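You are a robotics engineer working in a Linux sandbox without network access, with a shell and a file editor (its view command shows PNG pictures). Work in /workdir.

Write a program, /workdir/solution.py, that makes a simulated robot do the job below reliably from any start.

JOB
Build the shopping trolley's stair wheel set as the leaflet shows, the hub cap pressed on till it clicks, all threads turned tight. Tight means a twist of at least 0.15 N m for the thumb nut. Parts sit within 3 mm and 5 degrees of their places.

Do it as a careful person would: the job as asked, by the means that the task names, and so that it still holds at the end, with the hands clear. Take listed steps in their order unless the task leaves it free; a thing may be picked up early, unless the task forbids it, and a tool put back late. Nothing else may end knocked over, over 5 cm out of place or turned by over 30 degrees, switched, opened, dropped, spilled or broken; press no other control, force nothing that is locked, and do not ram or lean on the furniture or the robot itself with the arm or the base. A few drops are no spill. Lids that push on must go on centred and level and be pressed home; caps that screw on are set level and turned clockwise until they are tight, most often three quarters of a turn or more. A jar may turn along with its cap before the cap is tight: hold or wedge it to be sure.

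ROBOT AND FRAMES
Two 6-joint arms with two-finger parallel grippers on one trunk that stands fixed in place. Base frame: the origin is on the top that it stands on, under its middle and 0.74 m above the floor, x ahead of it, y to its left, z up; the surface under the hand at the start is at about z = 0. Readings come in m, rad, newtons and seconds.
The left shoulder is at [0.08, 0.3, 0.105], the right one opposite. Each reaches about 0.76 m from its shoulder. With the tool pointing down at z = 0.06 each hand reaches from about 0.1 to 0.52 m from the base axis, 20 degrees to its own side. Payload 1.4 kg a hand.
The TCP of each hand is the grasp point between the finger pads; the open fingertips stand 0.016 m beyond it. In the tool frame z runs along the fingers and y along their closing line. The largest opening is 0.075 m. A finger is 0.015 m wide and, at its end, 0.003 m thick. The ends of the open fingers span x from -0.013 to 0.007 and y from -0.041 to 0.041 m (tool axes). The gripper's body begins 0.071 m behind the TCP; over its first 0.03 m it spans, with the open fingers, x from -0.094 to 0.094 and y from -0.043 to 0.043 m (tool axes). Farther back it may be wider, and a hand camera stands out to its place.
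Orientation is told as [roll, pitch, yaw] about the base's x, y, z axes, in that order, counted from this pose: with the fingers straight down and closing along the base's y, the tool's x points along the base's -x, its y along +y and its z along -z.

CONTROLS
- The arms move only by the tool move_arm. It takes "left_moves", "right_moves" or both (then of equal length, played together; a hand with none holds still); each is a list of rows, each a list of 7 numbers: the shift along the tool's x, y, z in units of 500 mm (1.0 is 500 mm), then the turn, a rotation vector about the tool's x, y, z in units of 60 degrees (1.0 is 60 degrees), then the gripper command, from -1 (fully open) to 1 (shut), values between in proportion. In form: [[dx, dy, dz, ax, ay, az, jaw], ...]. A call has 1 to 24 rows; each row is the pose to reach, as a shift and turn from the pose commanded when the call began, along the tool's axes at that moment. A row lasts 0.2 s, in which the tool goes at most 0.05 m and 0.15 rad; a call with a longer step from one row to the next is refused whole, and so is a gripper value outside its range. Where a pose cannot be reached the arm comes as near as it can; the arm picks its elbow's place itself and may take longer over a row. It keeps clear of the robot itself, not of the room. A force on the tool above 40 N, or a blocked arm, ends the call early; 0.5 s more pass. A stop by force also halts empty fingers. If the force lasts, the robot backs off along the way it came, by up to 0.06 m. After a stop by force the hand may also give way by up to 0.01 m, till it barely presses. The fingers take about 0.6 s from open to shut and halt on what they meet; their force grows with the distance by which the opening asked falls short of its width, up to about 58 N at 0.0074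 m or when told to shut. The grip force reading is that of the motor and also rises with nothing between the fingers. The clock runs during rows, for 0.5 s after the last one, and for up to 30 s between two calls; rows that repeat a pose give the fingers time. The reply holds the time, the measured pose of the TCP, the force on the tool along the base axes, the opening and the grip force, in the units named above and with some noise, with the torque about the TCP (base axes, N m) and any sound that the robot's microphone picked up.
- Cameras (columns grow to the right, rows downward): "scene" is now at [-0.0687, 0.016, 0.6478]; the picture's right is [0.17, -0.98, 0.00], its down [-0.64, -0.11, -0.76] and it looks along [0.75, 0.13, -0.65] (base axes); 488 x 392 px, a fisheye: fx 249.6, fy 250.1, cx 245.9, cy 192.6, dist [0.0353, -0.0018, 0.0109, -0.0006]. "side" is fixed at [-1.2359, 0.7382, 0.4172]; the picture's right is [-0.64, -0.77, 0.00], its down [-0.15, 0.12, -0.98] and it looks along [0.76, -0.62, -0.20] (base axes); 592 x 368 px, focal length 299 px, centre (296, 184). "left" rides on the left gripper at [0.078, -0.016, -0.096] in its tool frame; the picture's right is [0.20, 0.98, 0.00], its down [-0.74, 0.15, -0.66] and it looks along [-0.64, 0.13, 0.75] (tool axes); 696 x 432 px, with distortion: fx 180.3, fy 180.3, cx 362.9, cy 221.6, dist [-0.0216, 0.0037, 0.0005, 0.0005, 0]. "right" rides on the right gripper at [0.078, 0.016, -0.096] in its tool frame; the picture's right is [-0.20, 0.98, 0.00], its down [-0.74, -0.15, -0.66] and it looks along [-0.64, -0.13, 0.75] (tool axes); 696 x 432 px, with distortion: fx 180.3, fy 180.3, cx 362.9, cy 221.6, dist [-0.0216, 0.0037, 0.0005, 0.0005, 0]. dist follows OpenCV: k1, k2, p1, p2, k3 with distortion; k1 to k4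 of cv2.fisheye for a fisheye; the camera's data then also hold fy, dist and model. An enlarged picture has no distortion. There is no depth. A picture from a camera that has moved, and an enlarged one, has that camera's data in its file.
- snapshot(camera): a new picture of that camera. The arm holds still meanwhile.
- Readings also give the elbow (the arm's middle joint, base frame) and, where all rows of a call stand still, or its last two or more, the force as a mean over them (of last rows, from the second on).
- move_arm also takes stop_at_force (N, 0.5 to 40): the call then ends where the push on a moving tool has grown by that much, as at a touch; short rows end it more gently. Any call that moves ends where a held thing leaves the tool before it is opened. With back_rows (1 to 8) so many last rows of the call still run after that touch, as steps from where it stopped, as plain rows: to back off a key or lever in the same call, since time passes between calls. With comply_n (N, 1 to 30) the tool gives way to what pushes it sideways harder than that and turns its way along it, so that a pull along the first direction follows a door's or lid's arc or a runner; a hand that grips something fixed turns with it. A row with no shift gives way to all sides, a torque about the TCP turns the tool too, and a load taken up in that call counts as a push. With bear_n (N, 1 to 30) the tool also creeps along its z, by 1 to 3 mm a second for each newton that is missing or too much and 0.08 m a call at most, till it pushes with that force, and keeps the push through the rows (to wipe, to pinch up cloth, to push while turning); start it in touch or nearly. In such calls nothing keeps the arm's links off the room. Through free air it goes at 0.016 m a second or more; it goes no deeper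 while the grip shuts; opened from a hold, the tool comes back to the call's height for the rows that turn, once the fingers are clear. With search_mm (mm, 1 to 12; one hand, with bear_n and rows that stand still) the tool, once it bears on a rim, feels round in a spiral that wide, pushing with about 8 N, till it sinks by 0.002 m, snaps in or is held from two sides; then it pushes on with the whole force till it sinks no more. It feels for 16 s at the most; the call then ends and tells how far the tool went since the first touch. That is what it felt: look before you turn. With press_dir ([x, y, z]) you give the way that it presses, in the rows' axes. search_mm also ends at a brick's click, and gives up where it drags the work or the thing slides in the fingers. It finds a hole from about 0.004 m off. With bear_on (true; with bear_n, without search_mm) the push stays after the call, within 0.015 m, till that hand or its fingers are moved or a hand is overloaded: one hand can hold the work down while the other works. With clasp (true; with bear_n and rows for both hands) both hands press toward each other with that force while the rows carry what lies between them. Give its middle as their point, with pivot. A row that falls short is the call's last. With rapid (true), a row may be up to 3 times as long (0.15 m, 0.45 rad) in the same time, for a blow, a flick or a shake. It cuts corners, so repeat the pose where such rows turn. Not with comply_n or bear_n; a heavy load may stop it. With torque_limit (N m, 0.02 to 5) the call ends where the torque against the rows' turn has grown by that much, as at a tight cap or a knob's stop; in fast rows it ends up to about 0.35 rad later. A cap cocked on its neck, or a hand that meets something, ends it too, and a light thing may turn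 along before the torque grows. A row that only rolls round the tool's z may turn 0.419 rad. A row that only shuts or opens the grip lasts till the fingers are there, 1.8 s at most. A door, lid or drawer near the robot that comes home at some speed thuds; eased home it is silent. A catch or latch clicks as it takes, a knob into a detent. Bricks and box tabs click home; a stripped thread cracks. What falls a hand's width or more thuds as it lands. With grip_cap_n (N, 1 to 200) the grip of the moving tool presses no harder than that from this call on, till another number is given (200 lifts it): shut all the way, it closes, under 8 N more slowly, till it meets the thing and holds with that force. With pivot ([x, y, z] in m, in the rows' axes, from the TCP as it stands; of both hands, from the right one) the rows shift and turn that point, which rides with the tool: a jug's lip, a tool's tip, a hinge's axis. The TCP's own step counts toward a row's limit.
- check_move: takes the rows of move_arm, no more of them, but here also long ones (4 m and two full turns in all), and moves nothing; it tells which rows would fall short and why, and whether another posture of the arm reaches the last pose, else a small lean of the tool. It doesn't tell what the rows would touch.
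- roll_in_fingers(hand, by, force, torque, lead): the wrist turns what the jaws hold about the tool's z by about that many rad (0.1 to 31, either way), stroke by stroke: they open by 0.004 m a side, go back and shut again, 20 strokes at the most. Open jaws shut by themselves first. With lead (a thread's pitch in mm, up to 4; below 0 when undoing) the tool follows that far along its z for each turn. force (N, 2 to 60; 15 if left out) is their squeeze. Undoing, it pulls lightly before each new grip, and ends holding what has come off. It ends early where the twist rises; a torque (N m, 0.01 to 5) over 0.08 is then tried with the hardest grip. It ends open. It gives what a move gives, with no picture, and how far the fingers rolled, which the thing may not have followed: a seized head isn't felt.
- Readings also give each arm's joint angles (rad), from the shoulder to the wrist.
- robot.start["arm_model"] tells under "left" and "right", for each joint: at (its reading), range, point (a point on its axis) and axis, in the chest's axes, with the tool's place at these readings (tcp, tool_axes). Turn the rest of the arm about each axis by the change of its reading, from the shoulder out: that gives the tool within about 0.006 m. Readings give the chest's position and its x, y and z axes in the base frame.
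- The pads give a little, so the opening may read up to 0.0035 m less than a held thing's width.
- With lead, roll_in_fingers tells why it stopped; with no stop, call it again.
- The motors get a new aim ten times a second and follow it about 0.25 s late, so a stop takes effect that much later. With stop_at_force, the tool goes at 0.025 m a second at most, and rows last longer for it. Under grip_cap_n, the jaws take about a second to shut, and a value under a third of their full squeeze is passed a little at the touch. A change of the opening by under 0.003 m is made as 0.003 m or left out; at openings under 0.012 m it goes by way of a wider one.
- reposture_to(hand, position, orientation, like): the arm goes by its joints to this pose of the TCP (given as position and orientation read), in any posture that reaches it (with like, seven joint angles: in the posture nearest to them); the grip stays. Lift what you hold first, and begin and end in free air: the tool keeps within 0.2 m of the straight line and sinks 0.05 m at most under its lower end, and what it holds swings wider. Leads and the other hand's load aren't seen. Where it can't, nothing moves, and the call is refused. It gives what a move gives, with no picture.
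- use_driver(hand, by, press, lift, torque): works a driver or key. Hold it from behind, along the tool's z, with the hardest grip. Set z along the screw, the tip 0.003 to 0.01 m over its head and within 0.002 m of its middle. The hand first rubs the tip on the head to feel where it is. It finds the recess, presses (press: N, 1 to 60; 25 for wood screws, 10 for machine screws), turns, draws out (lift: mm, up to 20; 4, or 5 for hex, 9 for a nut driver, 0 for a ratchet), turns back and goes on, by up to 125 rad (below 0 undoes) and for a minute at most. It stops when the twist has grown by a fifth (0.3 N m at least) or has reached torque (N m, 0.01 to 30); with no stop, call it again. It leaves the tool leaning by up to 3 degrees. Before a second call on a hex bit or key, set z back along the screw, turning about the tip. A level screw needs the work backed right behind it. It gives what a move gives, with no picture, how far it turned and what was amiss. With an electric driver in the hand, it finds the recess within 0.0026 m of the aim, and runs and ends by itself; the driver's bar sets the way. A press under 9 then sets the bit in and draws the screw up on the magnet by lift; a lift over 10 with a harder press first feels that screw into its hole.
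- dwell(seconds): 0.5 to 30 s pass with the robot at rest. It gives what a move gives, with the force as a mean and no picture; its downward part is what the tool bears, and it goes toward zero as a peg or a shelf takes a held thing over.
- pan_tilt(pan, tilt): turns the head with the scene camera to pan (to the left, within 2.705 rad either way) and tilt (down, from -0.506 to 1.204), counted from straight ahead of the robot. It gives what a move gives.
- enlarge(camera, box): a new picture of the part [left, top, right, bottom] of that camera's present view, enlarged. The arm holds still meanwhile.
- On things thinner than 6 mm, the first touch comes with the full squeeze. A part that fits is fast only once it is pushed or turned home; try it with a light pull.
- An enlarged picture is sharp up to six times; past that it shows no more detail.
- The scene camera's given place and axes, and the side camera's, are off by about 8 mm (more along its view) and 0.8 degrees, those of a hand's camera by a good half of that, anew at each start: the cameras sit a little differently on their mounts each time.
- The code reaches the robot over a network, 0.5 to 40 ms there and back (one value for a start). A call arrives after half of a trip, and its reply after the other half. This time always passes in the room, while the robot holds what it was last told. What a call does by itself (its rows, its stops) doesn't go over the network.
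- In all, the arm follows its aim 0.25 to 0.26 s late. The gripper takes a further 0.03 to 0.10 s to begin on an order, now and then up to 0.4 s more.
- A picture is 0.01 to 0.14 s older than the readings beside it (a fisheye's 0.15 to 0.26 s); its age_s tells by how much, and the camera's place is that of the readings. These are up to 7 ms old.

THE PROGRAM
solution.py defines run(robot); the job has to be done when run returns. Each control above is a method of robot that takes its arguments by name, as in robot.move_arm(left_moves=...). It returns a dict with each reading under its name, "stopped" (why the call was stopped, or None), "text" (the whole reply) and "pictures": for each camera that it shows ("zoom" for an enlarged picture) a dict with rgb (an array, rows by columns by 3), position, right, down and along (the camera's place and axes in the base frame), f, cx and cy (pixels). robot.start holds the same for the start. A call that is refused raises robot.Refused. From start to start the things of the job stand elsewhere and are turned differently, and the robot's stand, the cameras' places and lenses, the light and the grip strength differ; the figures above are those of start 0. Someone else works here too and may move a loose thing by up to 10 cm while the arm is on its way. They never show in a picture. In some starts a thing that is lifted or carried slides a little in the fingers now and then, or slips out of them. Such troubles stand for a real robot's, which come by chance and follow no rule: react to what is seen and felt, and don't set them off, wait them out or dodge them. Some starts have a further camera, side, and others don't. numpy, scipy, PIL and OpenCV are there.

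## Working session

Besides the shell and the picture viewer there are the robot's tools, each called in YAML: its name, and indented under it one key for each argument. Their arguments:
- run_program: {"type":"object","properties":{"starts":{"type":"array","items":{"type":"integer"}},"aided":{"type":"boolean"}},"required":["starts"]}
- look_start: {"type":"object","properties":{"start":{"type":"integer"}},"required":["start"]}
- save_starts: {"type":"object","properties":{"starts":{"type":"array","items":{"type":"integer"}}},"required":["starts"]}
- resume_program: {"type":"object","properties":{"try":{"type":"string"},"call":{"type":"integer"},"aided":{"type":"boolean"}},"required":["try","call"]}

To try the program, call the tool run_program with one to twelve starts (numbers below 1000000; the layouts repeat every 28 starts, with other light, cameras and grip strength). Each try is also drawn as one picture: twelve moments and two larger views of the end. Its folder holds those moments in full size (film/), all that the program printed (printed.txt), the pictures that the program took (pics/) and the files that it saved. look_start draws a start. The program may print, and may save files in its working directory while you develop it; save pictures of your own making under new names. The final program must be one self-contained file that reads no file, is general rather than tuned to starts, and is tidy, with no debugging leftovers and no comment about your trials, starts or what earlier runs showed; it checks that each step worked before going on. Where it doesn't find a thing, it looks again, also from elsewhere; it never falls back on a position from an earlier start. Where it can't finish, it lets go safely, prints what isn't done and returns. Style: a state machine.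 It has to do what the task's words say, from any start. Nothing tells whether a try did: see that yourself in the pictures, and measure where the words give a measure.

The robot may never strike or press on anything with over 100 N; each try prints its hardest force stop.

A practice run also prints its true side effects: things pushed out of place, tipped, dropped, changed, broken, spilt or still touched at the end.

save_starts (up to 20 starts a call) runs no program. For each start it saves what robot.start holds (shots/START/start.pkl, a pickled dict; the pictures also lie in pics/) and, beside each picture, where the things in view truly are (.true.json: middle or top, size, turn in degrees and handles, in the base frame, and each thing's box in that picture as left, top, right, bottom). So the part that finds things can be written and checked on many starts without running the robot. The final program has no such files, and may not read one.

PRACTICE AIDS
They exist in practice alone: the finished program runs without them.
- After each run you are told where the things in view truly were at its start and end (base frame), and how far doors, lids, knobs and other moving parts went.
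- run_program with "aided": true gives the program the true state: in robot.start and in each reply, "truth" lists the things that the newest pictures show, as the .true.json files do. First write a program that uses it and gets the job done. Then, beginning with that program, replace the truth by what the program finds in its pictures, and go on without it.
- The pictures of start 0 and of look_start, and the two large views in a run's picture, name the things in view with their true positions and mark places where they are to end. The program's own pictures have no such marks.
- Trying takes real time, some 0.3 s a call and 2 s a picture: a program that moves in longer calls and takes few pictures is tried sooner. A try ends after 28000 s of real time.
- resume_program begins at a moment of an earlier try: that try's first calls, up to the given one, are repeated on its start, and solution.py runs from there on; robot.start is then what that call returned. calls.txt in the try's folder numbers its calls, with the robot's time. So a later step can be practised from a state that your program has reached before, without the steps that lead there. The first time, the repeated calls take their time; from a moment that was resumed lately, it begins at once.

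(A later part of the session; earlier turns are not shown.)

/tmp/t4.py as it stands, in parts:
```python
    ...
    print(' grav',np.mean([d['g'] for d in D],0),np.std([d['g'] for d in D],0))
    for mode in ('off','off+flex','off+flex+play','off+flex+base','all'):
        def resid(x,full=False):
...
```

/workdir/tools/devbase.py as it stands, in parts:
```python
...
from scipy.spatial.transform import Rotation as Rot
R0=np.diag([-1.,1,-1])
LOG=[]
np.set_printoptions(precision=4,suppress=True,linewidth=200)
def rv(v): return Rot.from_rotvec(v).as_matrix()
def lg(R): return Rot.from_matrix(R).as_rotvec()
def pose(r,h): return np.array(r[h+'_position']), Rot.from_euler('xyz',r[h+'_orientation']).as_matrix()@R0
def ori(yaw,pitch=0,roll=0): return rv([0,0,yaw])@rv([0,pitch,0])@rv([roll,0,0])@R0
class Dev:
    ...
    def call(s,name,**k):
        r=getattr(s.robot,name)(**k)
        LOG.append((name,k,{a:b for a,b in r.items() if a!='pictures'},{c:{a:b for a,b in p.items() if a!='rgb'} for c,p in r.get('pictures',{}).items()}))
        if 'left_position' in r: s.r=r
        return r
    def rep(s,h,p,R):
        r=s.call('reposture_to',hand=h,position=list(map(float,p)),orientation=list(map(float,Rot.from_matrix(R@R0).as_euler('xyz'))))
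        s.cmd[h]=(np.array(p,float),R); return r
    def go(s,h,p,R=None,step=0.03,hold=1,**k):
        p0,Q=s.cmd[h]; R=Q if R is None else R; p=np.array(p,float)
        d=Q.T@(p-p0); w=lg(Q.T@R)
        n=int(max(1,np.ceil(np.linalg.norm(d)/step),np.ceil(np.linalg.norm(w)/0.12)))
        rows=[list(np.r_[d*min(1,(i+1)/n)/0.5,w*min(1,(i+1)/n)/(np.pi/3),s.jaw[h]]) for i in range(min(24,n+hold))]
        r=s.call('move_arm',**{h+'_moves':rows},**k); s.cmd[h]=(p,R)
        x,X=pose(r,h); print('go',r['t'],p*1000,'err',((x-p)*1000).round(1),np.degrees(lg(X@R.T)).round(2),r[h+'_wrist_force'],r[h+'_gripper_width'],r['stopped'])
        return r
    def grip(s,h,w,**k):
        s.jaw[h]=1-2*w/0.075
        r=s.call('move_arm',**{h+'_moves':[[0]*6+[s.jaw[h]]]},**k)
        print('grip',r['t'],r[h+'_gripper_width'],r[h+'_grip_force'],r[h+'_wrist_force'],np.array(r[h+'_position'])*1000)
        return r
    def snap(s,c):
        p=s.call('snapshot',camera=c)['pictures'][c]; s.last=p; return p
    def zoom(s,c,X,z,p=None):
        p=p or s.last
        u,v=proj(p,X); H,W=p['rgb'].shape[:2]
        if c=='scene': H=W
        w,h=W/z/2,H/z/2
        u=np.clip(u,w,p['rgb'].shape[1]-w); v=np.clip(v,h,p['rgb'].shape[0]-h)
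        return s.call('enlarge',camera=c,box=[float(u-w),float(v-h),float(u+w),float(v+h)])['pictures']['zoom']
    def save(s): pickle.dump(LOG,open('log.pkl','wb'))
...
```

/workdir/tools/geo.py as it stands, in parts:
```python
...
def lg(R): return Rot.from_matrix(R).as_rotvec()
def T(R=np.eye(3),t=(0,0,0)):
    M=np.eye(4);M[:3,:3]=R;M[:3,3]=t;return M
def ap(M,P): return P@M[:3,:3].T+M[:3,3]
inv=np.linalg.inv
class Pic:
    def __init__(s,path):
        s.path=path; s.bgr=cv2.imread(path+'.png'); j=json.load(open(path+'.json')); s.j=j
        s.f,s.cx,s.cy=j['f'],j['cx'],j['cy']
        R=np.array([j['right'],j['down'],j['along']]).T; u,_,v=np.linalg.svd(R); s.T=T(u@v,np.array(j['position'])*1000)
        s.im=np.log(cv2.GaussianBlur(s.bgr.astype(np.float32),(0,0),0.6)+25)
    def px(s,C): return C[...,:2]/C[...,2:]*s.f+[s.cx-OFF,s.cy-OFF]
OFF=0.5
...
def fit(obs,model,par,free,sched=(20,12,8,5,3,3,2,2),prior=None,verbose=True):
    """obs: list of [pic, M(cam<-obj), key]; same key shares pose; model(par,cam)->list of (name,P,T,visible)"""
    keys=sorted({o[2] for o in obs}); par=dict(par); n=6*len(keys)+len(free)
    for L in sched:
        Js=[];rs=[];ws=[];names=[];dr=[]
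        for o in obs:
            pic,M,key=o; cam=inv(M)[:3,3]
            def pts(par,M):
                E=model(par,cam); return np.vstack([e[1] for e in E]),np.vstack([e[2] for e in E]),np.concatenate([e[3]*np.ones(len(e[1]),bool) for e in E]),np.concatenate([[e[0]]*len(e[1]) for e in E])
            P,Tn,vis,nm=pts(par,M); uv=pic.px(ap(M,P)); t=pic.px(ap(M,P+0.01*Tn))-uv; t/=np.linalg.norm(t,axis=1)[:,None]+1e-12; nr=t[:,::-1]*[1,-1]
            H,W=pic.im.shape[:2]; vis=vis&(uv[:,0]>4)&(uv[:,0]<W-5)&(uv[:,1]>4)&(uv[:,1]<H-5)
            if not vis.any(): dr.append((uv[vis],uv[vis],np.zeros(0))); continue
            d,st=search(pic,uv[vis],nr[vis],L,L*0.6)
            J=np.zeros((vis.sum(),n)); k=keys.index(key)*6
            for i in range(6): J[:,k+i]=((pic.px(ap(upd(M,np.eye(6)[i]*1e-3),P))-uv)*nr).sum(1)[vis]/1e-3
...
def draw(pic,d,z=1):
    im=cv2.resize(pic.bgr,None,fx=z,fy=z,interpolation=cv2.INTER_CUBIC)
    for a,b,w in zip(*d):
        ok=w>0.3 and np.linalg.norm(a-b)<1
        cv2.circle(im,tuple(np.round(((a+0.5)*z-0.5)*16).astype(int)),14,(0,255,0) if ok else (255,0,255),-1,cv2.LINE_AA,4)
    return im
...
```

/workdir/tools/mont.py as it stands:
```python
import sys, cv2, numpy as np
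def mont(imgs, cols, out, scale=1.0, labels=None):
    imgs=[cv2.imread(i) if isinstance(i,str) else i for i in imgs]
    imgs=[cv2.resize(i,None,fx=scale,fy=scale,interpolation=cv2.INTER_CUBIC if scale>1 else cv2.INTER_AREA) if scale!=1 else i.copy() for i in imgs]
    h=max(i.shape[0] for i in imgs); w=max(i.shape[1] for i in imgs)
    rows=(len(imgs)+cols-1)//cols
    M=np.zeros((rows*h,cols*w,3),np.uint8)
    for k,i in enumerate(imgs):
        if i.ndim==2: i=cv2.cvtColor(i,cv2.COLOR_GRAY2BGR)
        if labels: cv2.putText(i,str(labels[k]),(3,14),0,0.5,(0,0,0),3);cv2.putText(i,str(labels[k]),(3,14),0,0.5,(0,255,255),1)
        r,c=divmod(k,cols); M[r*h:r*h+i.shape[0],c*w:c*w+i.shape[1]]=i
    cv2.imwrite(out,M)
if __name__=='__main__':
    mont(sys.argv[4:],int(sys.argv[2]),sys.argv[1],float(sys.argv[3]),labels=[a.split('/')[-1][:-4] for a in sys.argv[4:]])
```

```bash
cd /workdir; sed -e "s/for mode in ('off','off+flex','off+flex+play','off+flex+base','all'):/for mode in ('off+flex+play','all'):/" /tmp/t4.py > /tmp/t5.py; cat >> /tmp/t5.py <<'E'
        print('   mad',(1.48*np.median(abs(e),0)).round(2),'outl',np.where(abs(e[:,3:5]).max(1)>1.5)[0], 'meanA',np.median(e[[d['isA'] for d in D]],0).round(2),'meanO',np.median(e[[not d['isA'] for d in D]],0).round(2))
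        if st==3 and mode!='all':
            for d,v in zip(D,e): print(d['isA'],v.round(2),d['q'].round(2))
E
python3 /tmp/t5.py | grep -v "^ grav\|fk-read"
```

```text
  off+flex+play rms [0.34 0.4  1.15 0.78 0.26 0.53] dq [-2.13 -1.43  0.18 -0.8  -3.26  3.16] mnt [-2.93 -7.98  4.13 -0.03  0.22  0.26] z [ 3.8 -1.3] flex [-0.    0.08 -0.02  0.44  1.83  0.49] play [-0.08 -0.03 -0.01 -0.03 -0.01 -0.03] [0. 0.]
   mad [0.26 0.22 0.22 0.37 0.29 0.06] outl [1] meanA [-0.   -0.05  0.08  0.25  0.14 -0.04] meanO [ 0.08 -0.03  0.06 -0.25  0.23 -0.  ]
  all rms [0.32 0.4  1.14 0.66 0.25 0.53] dq [-2.04 -0.2  -0.19 -0.65 -3.33  3.23] mnt [-2.53 -9.91  5.26 -0.14  0.21  0.22] z [ 2.9 -0.8] flex [ 0.    0.07 -0.    0.6   3.7   0.5 ] play [-0.08 -0.02 -0.01 -0.03 -0.01 -0.04] [-0.06 -1.02]
   mad [0.27 0.31 0.24 0.17 0.15 0.06] outl [1] meanA [-0.02 -0.02  0.06 -0.08  0.02 -0.03] meanO [ 0.06  0.01  0.05  0.06  0.06 -0.  ]
  off+flex+play rms [0.47 0.4  1.35 1.18 1.   0.1 ] dq [-0.57 -0.82  3.55 -2.45 -1.37 -0.  ] mnt [ -2.32   2.4  -13.36   0.07  -0.01   0.12] z [ 0.2 -0.2] flex [-0.    0.02 -0.39  0.78  0.42  0.48] play [-0.09 -0.   -0.    0.01 -0.04 -0.03] [0. 0.]
   mad [0.34 0.26 0.28 0.38 0.34 0.09] outl [10 11] meanA [ 0.07 -0.01  0.11  0.34  0.11 -0.02] meanO [ 0.13 -0.02 -0.   -0.16  0.23 -0.02]
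  all rms [0.47 0.4  1.31 1.06 1.01 0.1 ] dq [-0.7   0.47  2.01 -2.11 -1.48 -0.11] mnt [ -2.47  -0.56 -11.56  -0.05   0.02   0.13] z [ 0.1 -0.4] flex [ 0.    0.03 -0.21  0.94  2.25  0.35] play [-0.09  0.    0.    0.01 -0.01 -0.03] [-0.12 -1.08]
   mad [0.23 0.26 0.3  0.18 0.2  0.08] outl [10 11 20] meanA [ 0.02  0.02  0.14 -0.03 -0.01 -0.02] meanO [ 0.06  0.01  0.    0.06  0.11 -0.02]
  off+flex+play rms [0.32 0.34 0.2  0.45 0.22 0.1 ] dq [ 0.44  0.43 -1.47  0.1   1.4   0.63] mnt [-0.47  4.8   2.34  0.5  -0.18 -0.23] z [ 1.2 -0.3] flex [-0.   -0.02  0.31  0.24 -1.69 -0.18] play [-0.13 -0.01  0.01 -0.01 -0.   -0.02] [0. 0.]
   mad [0.31 0.38 0.2  0.57 0.22 0.07] outl [] meanA [ 0.02  0.03 -0.04  0.3   0.24  0.01] meanO [-0.02 -0.01  0.08 -0.43  0.02  0.  ]
True [-0.69 -0.16 -0.39  0.23  0.52 -0.05] [-0.    0.4   1.41  1.46  1.47  0.  ]
True [-0.04  0.24  0.38  0.61  0.42  0.22] [-0.13  0.03  1.81  1.3   1.57  0.63]
True [ 0.04 -0.34  0.14  0.03  0.13 -0.09] [ 0.17  0.14  1.7   1.3   1.57 -0.26]
True [-0.01  0.16 -0.04  0.36  0.09  0.01] [ 0.14 -0.04  1.81  1.21  1.56 -0.59]
True [ 0.53 -0.23  0.17  0.02 -0.35 -0.21] [-0.12  0.11  1.67  1.35  1.57  0.96]
False [-0.05 -0.01 -0.24 -0.55 -0.15 -0.05] [0.61 0.47 1.22 1.46 1.57 0.02]
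False [ 0.16  0.15 -0.02 -0.09  0.01 -0.05] [ 0.73  0.25  1.52  1.37  1.53 -1.01]
False [ 0.28 -0.34 -0.22 -0.65 -0.01 -0.  ] [0.6  0.4  1.33 1.41 1.57 0.18]
False [ 0.15 -0.4   0.08 -0.22  0.01  0.02] [ 0.84  0.33  1.42  1.39  1.57 -0.63]
False [-0.4   0.12  0.12 -0.18  0.13  0.04] [ 0.72  0.23  1.58  1.09  1.53 -0.64]
True [-0.13  0.58 -0.09  0.52  0.15 -0.11] [ 0.1   0.23  1.61  1.3   1.57 -0.47]
True [ 0.06  0.03 -0.06  0.16  0.24 -0.01] [ 0.26  0.19  1.64  1.31  1.57 -0.45]
True [0.13 0.39 0.03 0.65 0.39 0.21] [-0.08 -0.02  1.8   1.32  1.65  0.83]
True [0.08 0.37 0.43 0.82 0.38 0.17] [-0.16  0.05  1.82  1.27  1.57  0.61]
True [-0.18 -0.08  0.03  0.22 -0.3  -0.09] [-0.08  0.09  1.77  1.27  1.57  0.69]
False [-0.14  0.34  0.11 -0.54  0.42 -0.01] [0.64 0.14 1.69 1.14 1.62 0.46]
False [ 0.23  0.23  0.18 -0.4  -0.02  0.  ] [ 0.8   0.36  1.42  1.35  1.57 -0.78]
False [-0.27 -0.36  0.14 -0.66  0.09 -0.1 ] [0.5  0.3  1.55 1.31 1.57 0.74]
False [-0.01  0.27  0.13 -0.43  0.09  0.02] [0.57 0.14 1.65 1.23 1.68 1.12]
False [-0.5  -0.2  -0.12 -0.74  0.21 -0.12] [0.53 0.34 1.45 1.35 1.58 0.37]
True [-0.4  -0.49  0.08  0.58  0.3   0.02] [-0.01  0.17  1.68  1.3   1.58  0.18]
True [ 0.38 -0.46 -0.18  0.3  -0.01  0.03] [ 0.12 -0.01  1.83  1.26  1.4  -0.84]
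True [ 0.02  0.7  -0.21  0.73  0.33  0.05] [-0.24  0.08  1.71  1.35  1.57  0.86]
True [ 0.45 -0.2  -0.2   0.07 -0.17 -0.15] [-0.02  0.19  1.67  1.27  1.57  0.42]
True [-0.75  0.13 -0.1   0.05  0.36  0.04] [-0.02  0.3   1.55  1.35  1.51 -0.02]
False [ 0.29  0.51 -0.1  -0.43  0.29  0.18] [0.45 0.38 1.36 1.4  1.57 0.93]
False [-0.02 -0.44  0.31 -0.33 -0.12  0.  ] [ 0.8   0.4   1.32  1.43  1.57 -0.57]
False [-0.33 -0.24 -0.   -0.59  0.14 -0.03] [0.61 0.4  1.32 1.45 1.57 0.27]
False [ 0.47 -0.24  0.15 -0.27 -0.13  0.05] [ 0.73  0.35  1.45  1.35  1.57 -0.61]
False [-0.32  0.45 -0.44 -0.37  0.02  0.04] [ 0.62  0.42  1.36  1.36  1.57 -0.31]
  all rms [0.31 0.29 0.25 0.23 0.23 0.1 ] dq [ 0.18  2.51 -1.24  0.17  1.01  0.61] mnt [-0.08  3.35  2.8   0.36 -0.2  -0.23] z [0.7 0.8] flex [-0.   -0.1   0.18  0.39 -0.34  0.03] play [-0.13  0.02  0.01 -0.   -0.01 -0.02] [ 0.05 -1.17]
   mad [0.26 0.37 0.28 0.26 0.25 0.07] outl [] meanA [-0.02  0.06 -0.09  0.05  0.16  0.  ] meanO [-0.07 -0.07 -0.07 -0.06 -0.1  -0.01]
```

```bash
cd /workdir
cat tools/devbase.py > solution.py; cat >> solution.py <<'E'
def run(robot):
    global print
    import builtins; f=open('dev.txt','w'); print=lambda *a,**k: builtins.print(*a,file=f,flush=True)
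    D=Dev(robot)
    D.rep('left',[0.28,0.08,0.12],ori(0))
    D.rep('right',[0.28,-0.10,0.11],ori(np.pi/2,-0.5))
    D.call('pan_tilt',pan=0.2,tilt=1.0)
    X=np.array([0.28,0.08,0.14])
    D.snap('right'); D.zoom('right',X+[0,0,0.03],2); D.zoom('right',X,5)
    D.snap('scene'); D.zoom('scene',X+[0,0,0.05],4)
    D.go('left',[0.28,0.08,0.12],ori(-np.pi/2))
    D.snap('right'); D.zoom('right',X+[0,0,0.03],2); D.zoom('right',X,5)
    D.zoom('scene',X+[0,0,0.05],4,D.snap('scene'))
    D.go('right',[0.30,-0.12,0.13],ori(0.6))
    for h in('left','right'):
        D.snap(h); x,R=pose(D.r,h)
        for w in (0.075,0.06,0.045,0.03,0.015,0.0):
            D.grip(h,w); D.zoom(h,x-R[:,2]*0.005,3)
    D.save()
E
```

```text
(no output)
```

run_program:
  starts: [0]
  aided: true

```text
start 0: the program ran to its end; ended at 21 s after 41 calls; force stops 0; side effects: none; picture: runs/008_start0/film.png
truly, at the start (base frame, m): axle plate middle [0.265, 0.342, 0.032], turned -99.0 degrees; spacer tube middle [0.121, 0.052, 0.033], turned 166.0 degrees; brass bush middle [0.157, 0.197, 0.033], turned 166.0 degrees; trolley wheel middle [0.134, 0.43, 0.02], turned 164.0 degrees; brass bush middle [0.145, 0.151, 0.033], turned 166.0 degrees; trolley wheel middle [0.229, 0.543, 0.02], turned 179.0 degrees; brass bush middle [0.134, 0.104, 0.033], turned 166.0 degrees; trolley wheel middle [0.454, 0.572, 0.02], turned -164.0 degrees; outer plate middle [0.349, 0.152, 0.01], turned -88.0 degrees; thumb nut middle [0.409, 0.379, 0.009], turned -166.0 degrees; thumb nut middle [0.368, 0.426, 0.009], turned -178.0 degrees; thumb nut middle [0.328, 0.475, 0.009], turned 157.0 degrees; hub cap middle [0.335, 0.037, 0.008], turned -156.0 degrees; centre post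 middle [0.42, -0.305, 0.04], turned 180.0 degrees; flan mould middle [0.35, -0.26, 0.025], turned 180.0 degrees; carrying knob middle [0.43, -0.22, 0.011], turned -180.0 degrees
truly, at the end (base frame, m): axle plate middle [0.265, 0.342, 0.032], turned -99.0 degrees; spacer tube middle [0.121, 0.052, 0.033], turned 166.0 degrees; brass bush middle [0.157, 0.197, 0.033], turned 166.0 degrees; trolley wheel middle [0.134, 0.43, 0.02], turned 164.0 degrees; brass bush middle [0.145, 0.151, 0.033], turned 166.0 degrees; trolley wheel middle [0.229, 0.543, 0.02], turned 179.0 degrees; brass bush middle [0.134, 0.104, 0.033], turned 166.0 degrees; trolley wheel middle [0.454, 0.572, 0.02], turned -164.0 degrees; outer plate middle [0.349, 0.152, 0.01], turned -88.0 degrees; thumb nut middle [0.409, 0.379, 0.009], turned -166.0 degrees; hub cap middle [0.335, 0.037, 0.008], turned -156.0 degrees; flan mould middle [0.26, -0.17, 0.025], turned 180.0 degrees; flan mould middle [0.35, -0.17, 0.025], turned 180.0 degrees; flan mould middle [0.26, -0.26, 0.025], turned 180.0 degrees; flan mould middle [0.35, -0.26, 0.025], turned 180.0 degrees; peg board middle [0.138, 0.122, 0.012], turned -104.0 degrees
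```

```bash
cd /workdir; R=runs/008_start0; python3 tools/mont.py view/a.png 3 0.9 $(ls $R/pics/*zoom.png | sed -n '1,6p')
```

```text
(no output)
```

View /workdir/view/a.png

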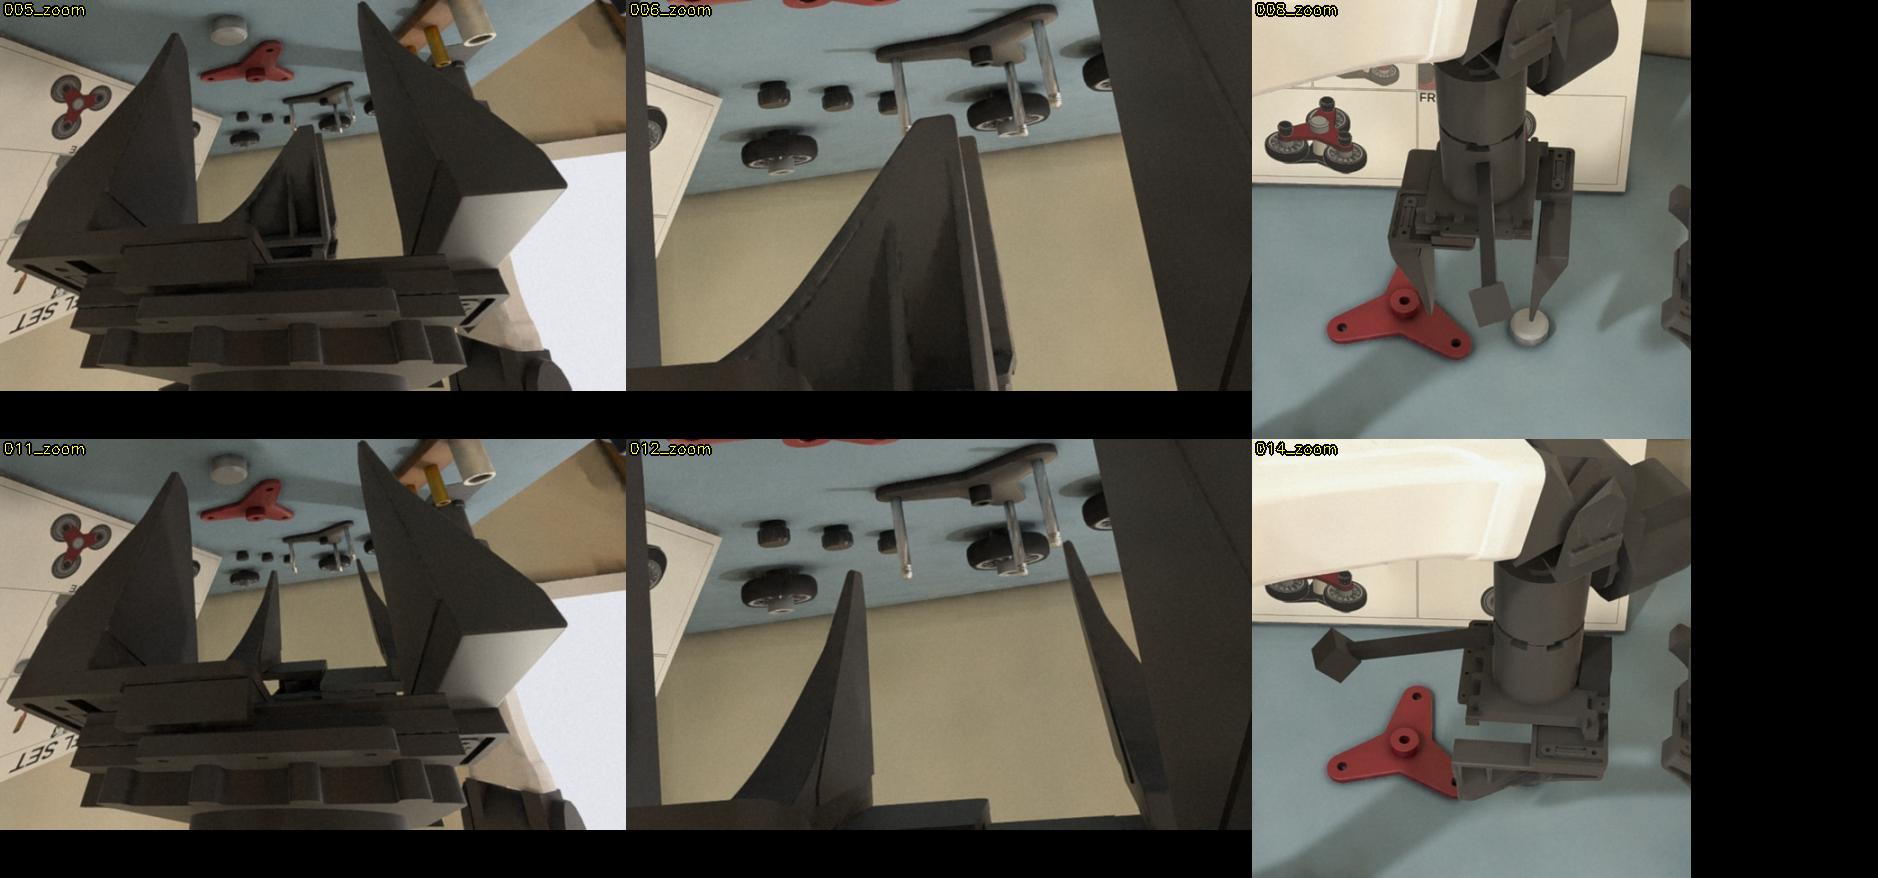

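```bash
cd /workdir; R=runs/008_start0; python3 - <<'E'
import sys,glob; sys.path.insert(0,'tools')
from geo import *; from mont import mont
fs=sorted(glob.glob('runs/008_start0/pics/*zoom.png'))[6:]
ims=[]
for f in (fs[0],fs[2],fs[4],fs[6]):
    im=cv2.imread(f); im=(255*(im/255.)**0.6).astype(np.uint8)[130:]
    ims.append(im); print(f,json.load(open(f[:-4]+'.json')))
mont(ims,2,'view/a.png',1.4)
E
```

```text
runs/008_start0/pics/018_zoom.png {'position': [0.2649, 0.1582, 0.2153], 'right': [0.9783, 0.2071, -0.0029], 'down': [0.1588, -0.7408, 0.6528], 'along': [0.133, -0.6391, -0.7576], 'f': 534.4, 'cx': 348.7, 'cy': 216.8, 'age_s': 0.044}
runs/008_start0/pics/023_zoom.png {'position': [0.2645, 0.1591, 0.2153], 'right': [0.9787, 0.2053, -0.0014], 'down': [0.1557, -0.7381, 0.6564], 'along': [0.1336, -0.6427, -0.7544], 'f': 534.4, 'cx': 348.7, 'cy': 216.8, 'age_s': 0.025}
runs/008_start0/pics/027_zoom.png {'position': [0.2644, 0.1594, 0.2156], 'right': [0.9785, 0.2065, -0.0018], 'down': [0.1572, -0.7393, 0.6548], 'along': [0.1337, -0.641, -0.7558], 'f': 534.4, 'cx': 348.7, 'cy': 216.8, 'age_s': 0.039}
runs/008_start0/pics/032_zoom.png {'position': [0.2258, -0.1505, 0.2263], 'right': [-0.3942, 0.919, 0.0003], 'down': [0.6896, 0.2956, 0.6611], 'along': [0.6075, 0.2609, -0.7503], 'f': 534.4, 'cx': 348.7, 'cy': 217.6, 'age_s': 0.037}
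```

View /workdir/view/a.png

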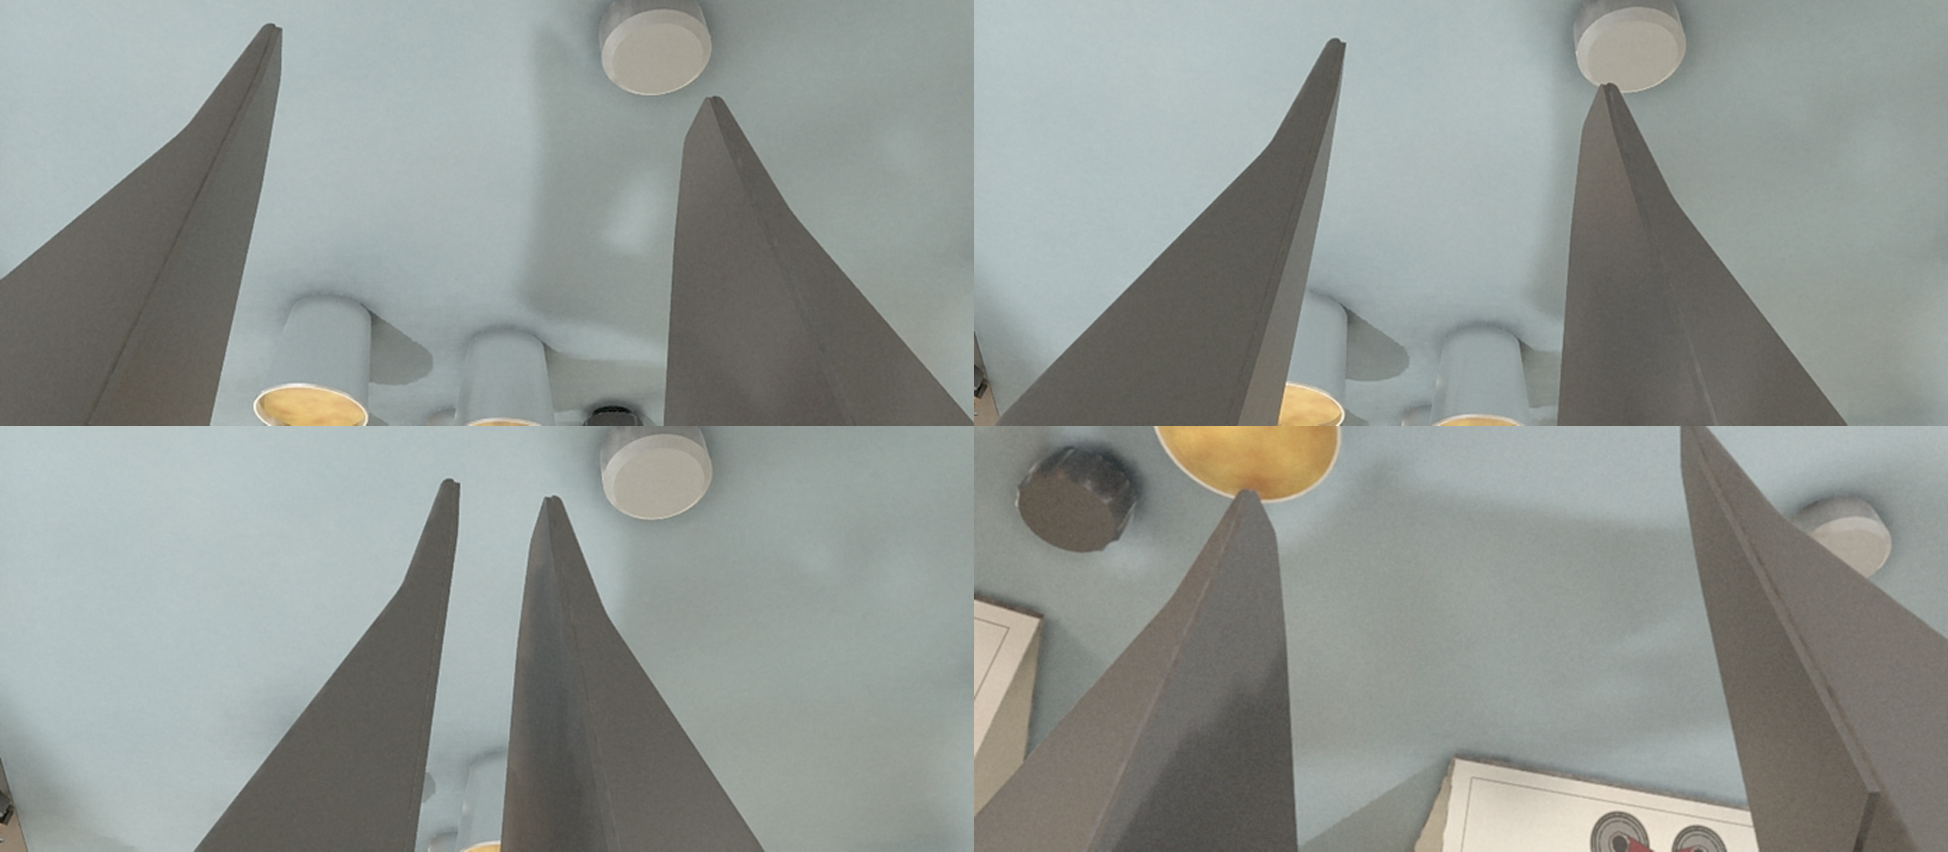

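```bash
cd /workdir; python3 - <<'E'
import re
s=open('tools/geo.py').read()
s=s.replace("pic,M,key=o; cam","pic,M,key=o[:3]; mdl=o[3] if len(o)>3 else model; cam").replace("E=model(par,cam); return np.vstack([e[1] for e in E]),np.vstack([e[2] for e in E]),np.concatenate([e[3]*","E=mdl(par,cam); return np.vstack([e[1] for e in E]),np.vstack([e[2] for e in E]),np.concatenate([e[3]*")
s=s.replace("        s.im=np.log(","        if 'dist' in j and j.get('model')=='radial':\n            K=np.array([[s.f,0,s.cx-OFF],[0,j['fy'],s.cy-OFF],[0,0,1]]); K2=K.copy(); K2[1,1]=s.f; s.bgr=cv2.undistort(s.bgr,K,np.array(j['dist']),None,K2)\n        s.im=np.log(")
s+='''
R0=np.diag([-1.,1,-1])
def tool(rd,h): return T(Rot.from_euler('xyz',rd[h+'_orientation']).as_matrix()@R0,np.array(rd[h+'_position'])*1000)
def seg(a,b,n,lo=0.08,hi=0.92):
    a,b=np.array(a,float),np.array(b,float); return a+(b-a)*np.linspace(lo,hi,n)[:,None],np.tile((b-a)/np.linalg.norm(b-a),(n,1))
'''
open('tools/geo.py','w').write(s)
E
cat > /tmp/t6.py <<'E'
import sys,glob; sys.path.insert(0,'tools')
from geo import *; from mont import mont
L=pickle.load(open('runs/008_start0/log.pkl','rb')); fs=sorted(glob.glob('runs/008_start0/pics/*zoom.png'))[6:]
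rd=[L[i-1][2] for i in range(len(L)) if L[i][0]=='enlarge'][6:]
p=Pic(fs[0][:-4]); Mn=inv(tool(rd[0],'left'))@p.T; print(Mn)
def ray(u,v): return Mn[:3,:3]@np.array([(u/1.4-p.cx)/p.f,(v/1.4+130-p.cy)/p.f,1])
def tri(a,b,y):
    ra,rb=ray(*a),ray(*b); A=np.c_[ra,-rb]; s=np.linalg.lstsq(A,[0,-y,0],rcond=None)[0]; return Mn[:3,3]+s[0]*ra,Mn[:3,3]+s[1]*rb
print('tips',tri((272,23),(715,96),76.5))
print('kink',tri((185,128),(790,207),85))
print('corner',tri((282,60),(685,140),75))
for pt,y in (((265,170),-37.5),((212,425),-37.5),((675,230),37.5),((664,425),37.5),((87,425),-37.5),((855,425),37.5)):
    c=tri((272,23),(715,96),76.5); dy=(c[0][1]+c[1][1])/2; r=ray(*pt); print(pt,Mn[:3,3]+r*(y+dy-Mn[1,3])/r[1])
print('outer',tri((0,280),(950,400),110),tri((0,280),(950,400),120))
E
python3 /tmp/t6.py
```

```text
[[  0.204  -0.738  -0.643  78.33 ]
 [  0.979   0.153   0.135 -16.466]
 [ -0.001  -0.657   0.754 -96.628]
 [  0.      0.      0.      1.   ]]
tips (array([  4.954, -36.845,   5.296]), array([ 5.164, 39.654,  5.448]))
kink (array([  7.023, -41.814, -23.767]), array([  8.066,  43.162, -22.755]))
corner (array([ -4.931, -35.674,   8.676]), array([-7.066, 39.226,  6.97 ]))
(265, 170) [-22.038 -36.095  -1.68 ]
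(212, 425) [-43.419 -36.095 -38.33 ]
(675, 230) [-18.051  38.905  -5.902]
(664, 425) [-37.591  38.905 -33.534]
(87, 425) [ 15.303 -36.095 -67.419]
(855, 425) [  9.454  38.905 -56.838]
outer (array([  5.916, -53.046, -48.882]), array([  5.345,  56.944, -49.755])) (array([ -0.667, -56.372, -44.541]), array([ -1.29 ,  63.618, -45.494]))
```

```bash
cd /workdir; cat > tools/fing.py <<'E'
from geo import *
pf=dict(x0=5,z0=5.6,t0=1.6,x1=7.5,t1=5,z1=-23,x2=8,t2=16,z2=-49,xb=-5,zb=5.5,xc=-16,zc=-6,xd=-30,zd=-22,xe=-40,ze=-36,xn=9)
def fingers(w):
    def m(p,cam):
        E=[]
        for s in(-1,1):
            V=lambda x,t,z:(x,s*(w/2+t),z); inner=s*cam[1]<w/2-6; outer=s*cam[1]>w/2+3
            E+=[('o1',*seg(V(p['x0'],p['t0']+0.4,p['z0']),V(p['x1'],p['t1'],p['z1']),12),True),('o2',*seg(V(p['x1'],p['t1'],p['z1']),V(p['x2'],p['t2'],p['z2']),16),True),
                ('tip',*seg(V(p['x0'],0.5,p['z0']),V(p['x0'],p['t0'],p['z0']),3),True),
                ('end',*seg(V(p['x0'],0,p['z0']),V(p['xb'],0,p['zb']),6,0.25,0.8),inner and s*cam[1]<0),
                ('f1',*seg(V(p['xb'],0,p['zb']),V(p['xc'],0,p['zc']),8,0.15),inner),('f2',*seg(V(p['xc'],0,p['zc']),V(p['xd'],0,p['zd']),8),inner),('f3',*seg(V(p['xd'],0,p['zd']),V(p['xe'],0,p['ze']),8),inner),
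                ('n',*seg(V(p['x0'],0,p['z0']),V(p['xn'],0,-50),16),outer)]
        return E
    return m
E
cat > /tmp/t7.py <<'E'
import sys,glob; sys.path.insert(0,'tools')
from fing import *; from mont import mont
import geo
L=pickle.load(open('runs/008_start0/log.pkl','rb')); fs=sorted(glob.glob('runs/008_start0/pics/*zoom.png'))[6:]
rd=[L[i-1][2] for i in range(len(L)) if L[i][0]=='enlarge'][6:]
def init(p,M,m,par,rng=9):
    best=(-1,None)
    im=cv2.GaussianBlur(p.im,(0,0),p.f/250); gx=cv2.Sobel(im,-1,1,0)/8; gy=cv2.Sobel(im,-1,0,1)/8; H,W=im.shape[:2]
    E=m(par,inv(M)[:3,3]); P=np.vstack([e[1] for e in E if e[3]]); Tn=np.vstack([e[2] for e in E if e[3]])
    C=ap(M,P); uv=p.px(C); t=p.px(ap(M,P+0.01*Tn))-uv; t/=np.linalg.norm(t,axis=1)[:,None]
    g=np.stack(np.meshgrid(np.arange(-rng,rng+.1,.75),np.arange(-rng,rng+.1,.75),np.arange(-16,16.1,1.5)),-1).reshape(-1,3)
    u=np.round(p.px(C[None]+g[:,None])).astype(int); ok=(u[...,0]>=0)&(u[...,0]<W)&(u[...,1]>=0)&(u[...,1]<H); u[~ok]=0
    s=(np.minimum(np.linalg.norm(gx[u[...,1],u[...,0]]*t[:,1:]-gy[u[...,1],u[...,0]]*t[:,:1],axis=2),0.15*250/p.f)*ok).sum(1)
    return T(t=g[s.argmax()])@M
obs=[];nom={}
for k,(f,r) in enumerate(zip(fs,rd)):
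    h='left' if k<6 else 'right'; p=Pic(f[:-4]); w=r[h+'_gripper_width']*1000
    if k%6==0: nom[h]=inv(p.T)@tool(r,h); M=init(p,nom[h],fingers(w),pf)
    obs.append([p,M,h,fingers(w)])
par,dr,sd,q=fit(obs,None,pf,[],sched=(12,8,8),prior=1e3)
par,dr,sd,q=fit(obs,None,par,[k for k in pf if k not in('x0','z0','z2','zc','zd','ze')],sched=(12,8,8,6,5,4,3,3,2,2),prior=30)
print(q,sd[:12]); print({k:round(float(v),2) for k,v in par.items()})
for o in(obs[0],obs[6]): E=inv(o[1])@nom[o[2]]; print(o[2],inv(o[1])[:3,3],np.degrees(lg(E[:3,:3])))
mont([draw(obs[i][0],dr[i],1.3)[150:] for i in (0,4,6,8)],2,'view/a.png')
out=[]
for st in range(28):
    s=pickle.load(open(f'shots/{st}/start.pkl','rb'))
    for h in('left','right'):
        p=Pic(f'shots/{st}/pics/000_{h}'); N=inv(p.T)@tool(s,h); m=fingers(s[h+'_gripper_width']*1000); o=[[p,init(p,N,m,par),0,m]]
        _,dr,sd,q=fit(o,None,par,[],sched=(4,3,2,2),prior=3,verbose=False)
        E=inv(o[0][1])@N; out.append(np.r_[inv(o[0][1])[:3,3]-inv(N)[:3,3],np.degrees(lg(E[:3,:3])),q,N[:3,:3]@(inv(o[0][1])[:3,3]-inv(N)[:3,3])])
out=np.array(out)
for k in(0,1): print('med',np.median(out[k::2],0),'mean',out[k::2].mean(0),'\nsd',out[k::2].std(0))
print(out[:10].round(1))
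pickle.dump(par,open('/tmp/pf.pkl','wb'))
E
time python3 /tmp/t7.py
```

```text
end:1.00/+0.35/0.98 f1:0.93/+0.02/1.69 f2:0.91/+0.06/0.94 f3:0.89/-0.28/2.48 n:0.91/-0.14/2.17 o1:1.00/+0.13/1.45 o2:1.00/-0.27/1.75 tip:1.00/+0.13/2.63
t0=2.41(0.03) x1=4.98(0.09) t1=7.65(0.04) z1=-21.58(0.15) x2=4.97(0.10) t2=19.15(0.07) xb=-5.81(0.17) zb=5.45(0.16) xc=-16.43(0.15) xd=-28.08(0.16) xe=-37.82(0.21) xn=-0.17(0.28)
end:0.86/-0.03/0.12 f1:0.89/-0.00/0.12 f2:0.88/-0.02/0.37 f3:0.58/-0.06/0.67 n:0.51/-0.15/0.72 o1:0.83/+0.01/0.17 o2:0.84/-0.00/0.15 tip:0.94/-0.04/0.36
0.7371252882398155 [0.064 0.014 0.093 0.039 0.074 0.055 0.061 0.013 0.094 0.038 0.074 0.055]
{'x0': 5.0, 'z0': 5.6, 't0': 2.41, 'x1': 4.98, 't1': 7.65, 'z1': -21.58, 'x2': 4.97, 't2': 19.15, 'z2': -49.0, 'xb': -5.81, 'zb': 5.45, 'xc': -16.43, 'zc': -6.0, 'xd': -28.08, 'zd': -22.0, 'xe': -37.82, 'ze': -36.0, 'xn': -0.17}
left [ 80.313 -18.434 -98.652] [-0.223 -0.037  0.254]
right [  76.026   16.141 -102.528] [ 0.523  0.101 -0.173]
med [-4.644 -0.8   -8.156 -0.125  0.451 -0.217  0.953 -1.627  6.924 -3.665] mean [-3.479 -0.689 -6.975 -0.18   0.497 -0.195  0.947 -1.381  7.044 -3.114] 
sd [3.278 2.8   3.873 0.241 0.274 0.306 0.034 2.592 3.344 3.962]
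med [ -0.527   1.999 -10.191   0.402   0.284   0.606   0.948   1.882   6.51   -7.112] mean [ -0.582   1.556 -10.289   0.394   0.252   0.518   0.943   1.644   6.947  -7.59 ] 
sd [4.361 3.617 3.749 0.216 0.247 0.373 0.033 3.597 2.622 5.136]
[[  1.5  -2.7  -2.4  -0.3   0.2  -0.    0.9  -2.4   0.1  -3.1]
 [ -2.8   1.6  -4.6   0.8   0.1   0.6   0.9   2.1   4.9  -1.9]
 [ -5.8   2.1  -8.6  -0.1   0.4  -0.2   0.9   0.8  10.2  -2.5]
 [  1.    7.2  -6.2  -0.    0.1   0.8   0.9   6.8   2.3  -6.3]
 [ -5.   -3.5  -8.6  -0.6   0.1  -0.8   0.9  -4.4   8.8  -3.7]
 [  9.7   2.5 -21.6   0.3   0.4  -0.2   1.    0.5   6.7 -22.9]
 [ -6.5  -1.1  -8.4   0.1   0.5  -0.4   1.   -2.4  10.2  -2.3]
 [ -4.8   7.7  -8.4   0.7  -0.    0.6   0.9   8.5   7.9  -4.2]
 [  0.8   2.5 -11.4  -0.3   0.6  -0.1   1.    2.6   7.3  -8.8]
 [  0.6  -0.1 -11.3   0.4   0.6   0.3   1.   -0.3   7.   -9. ]]
real	0m12.837s
user	0m11.502s
sys	0m1.645s
```

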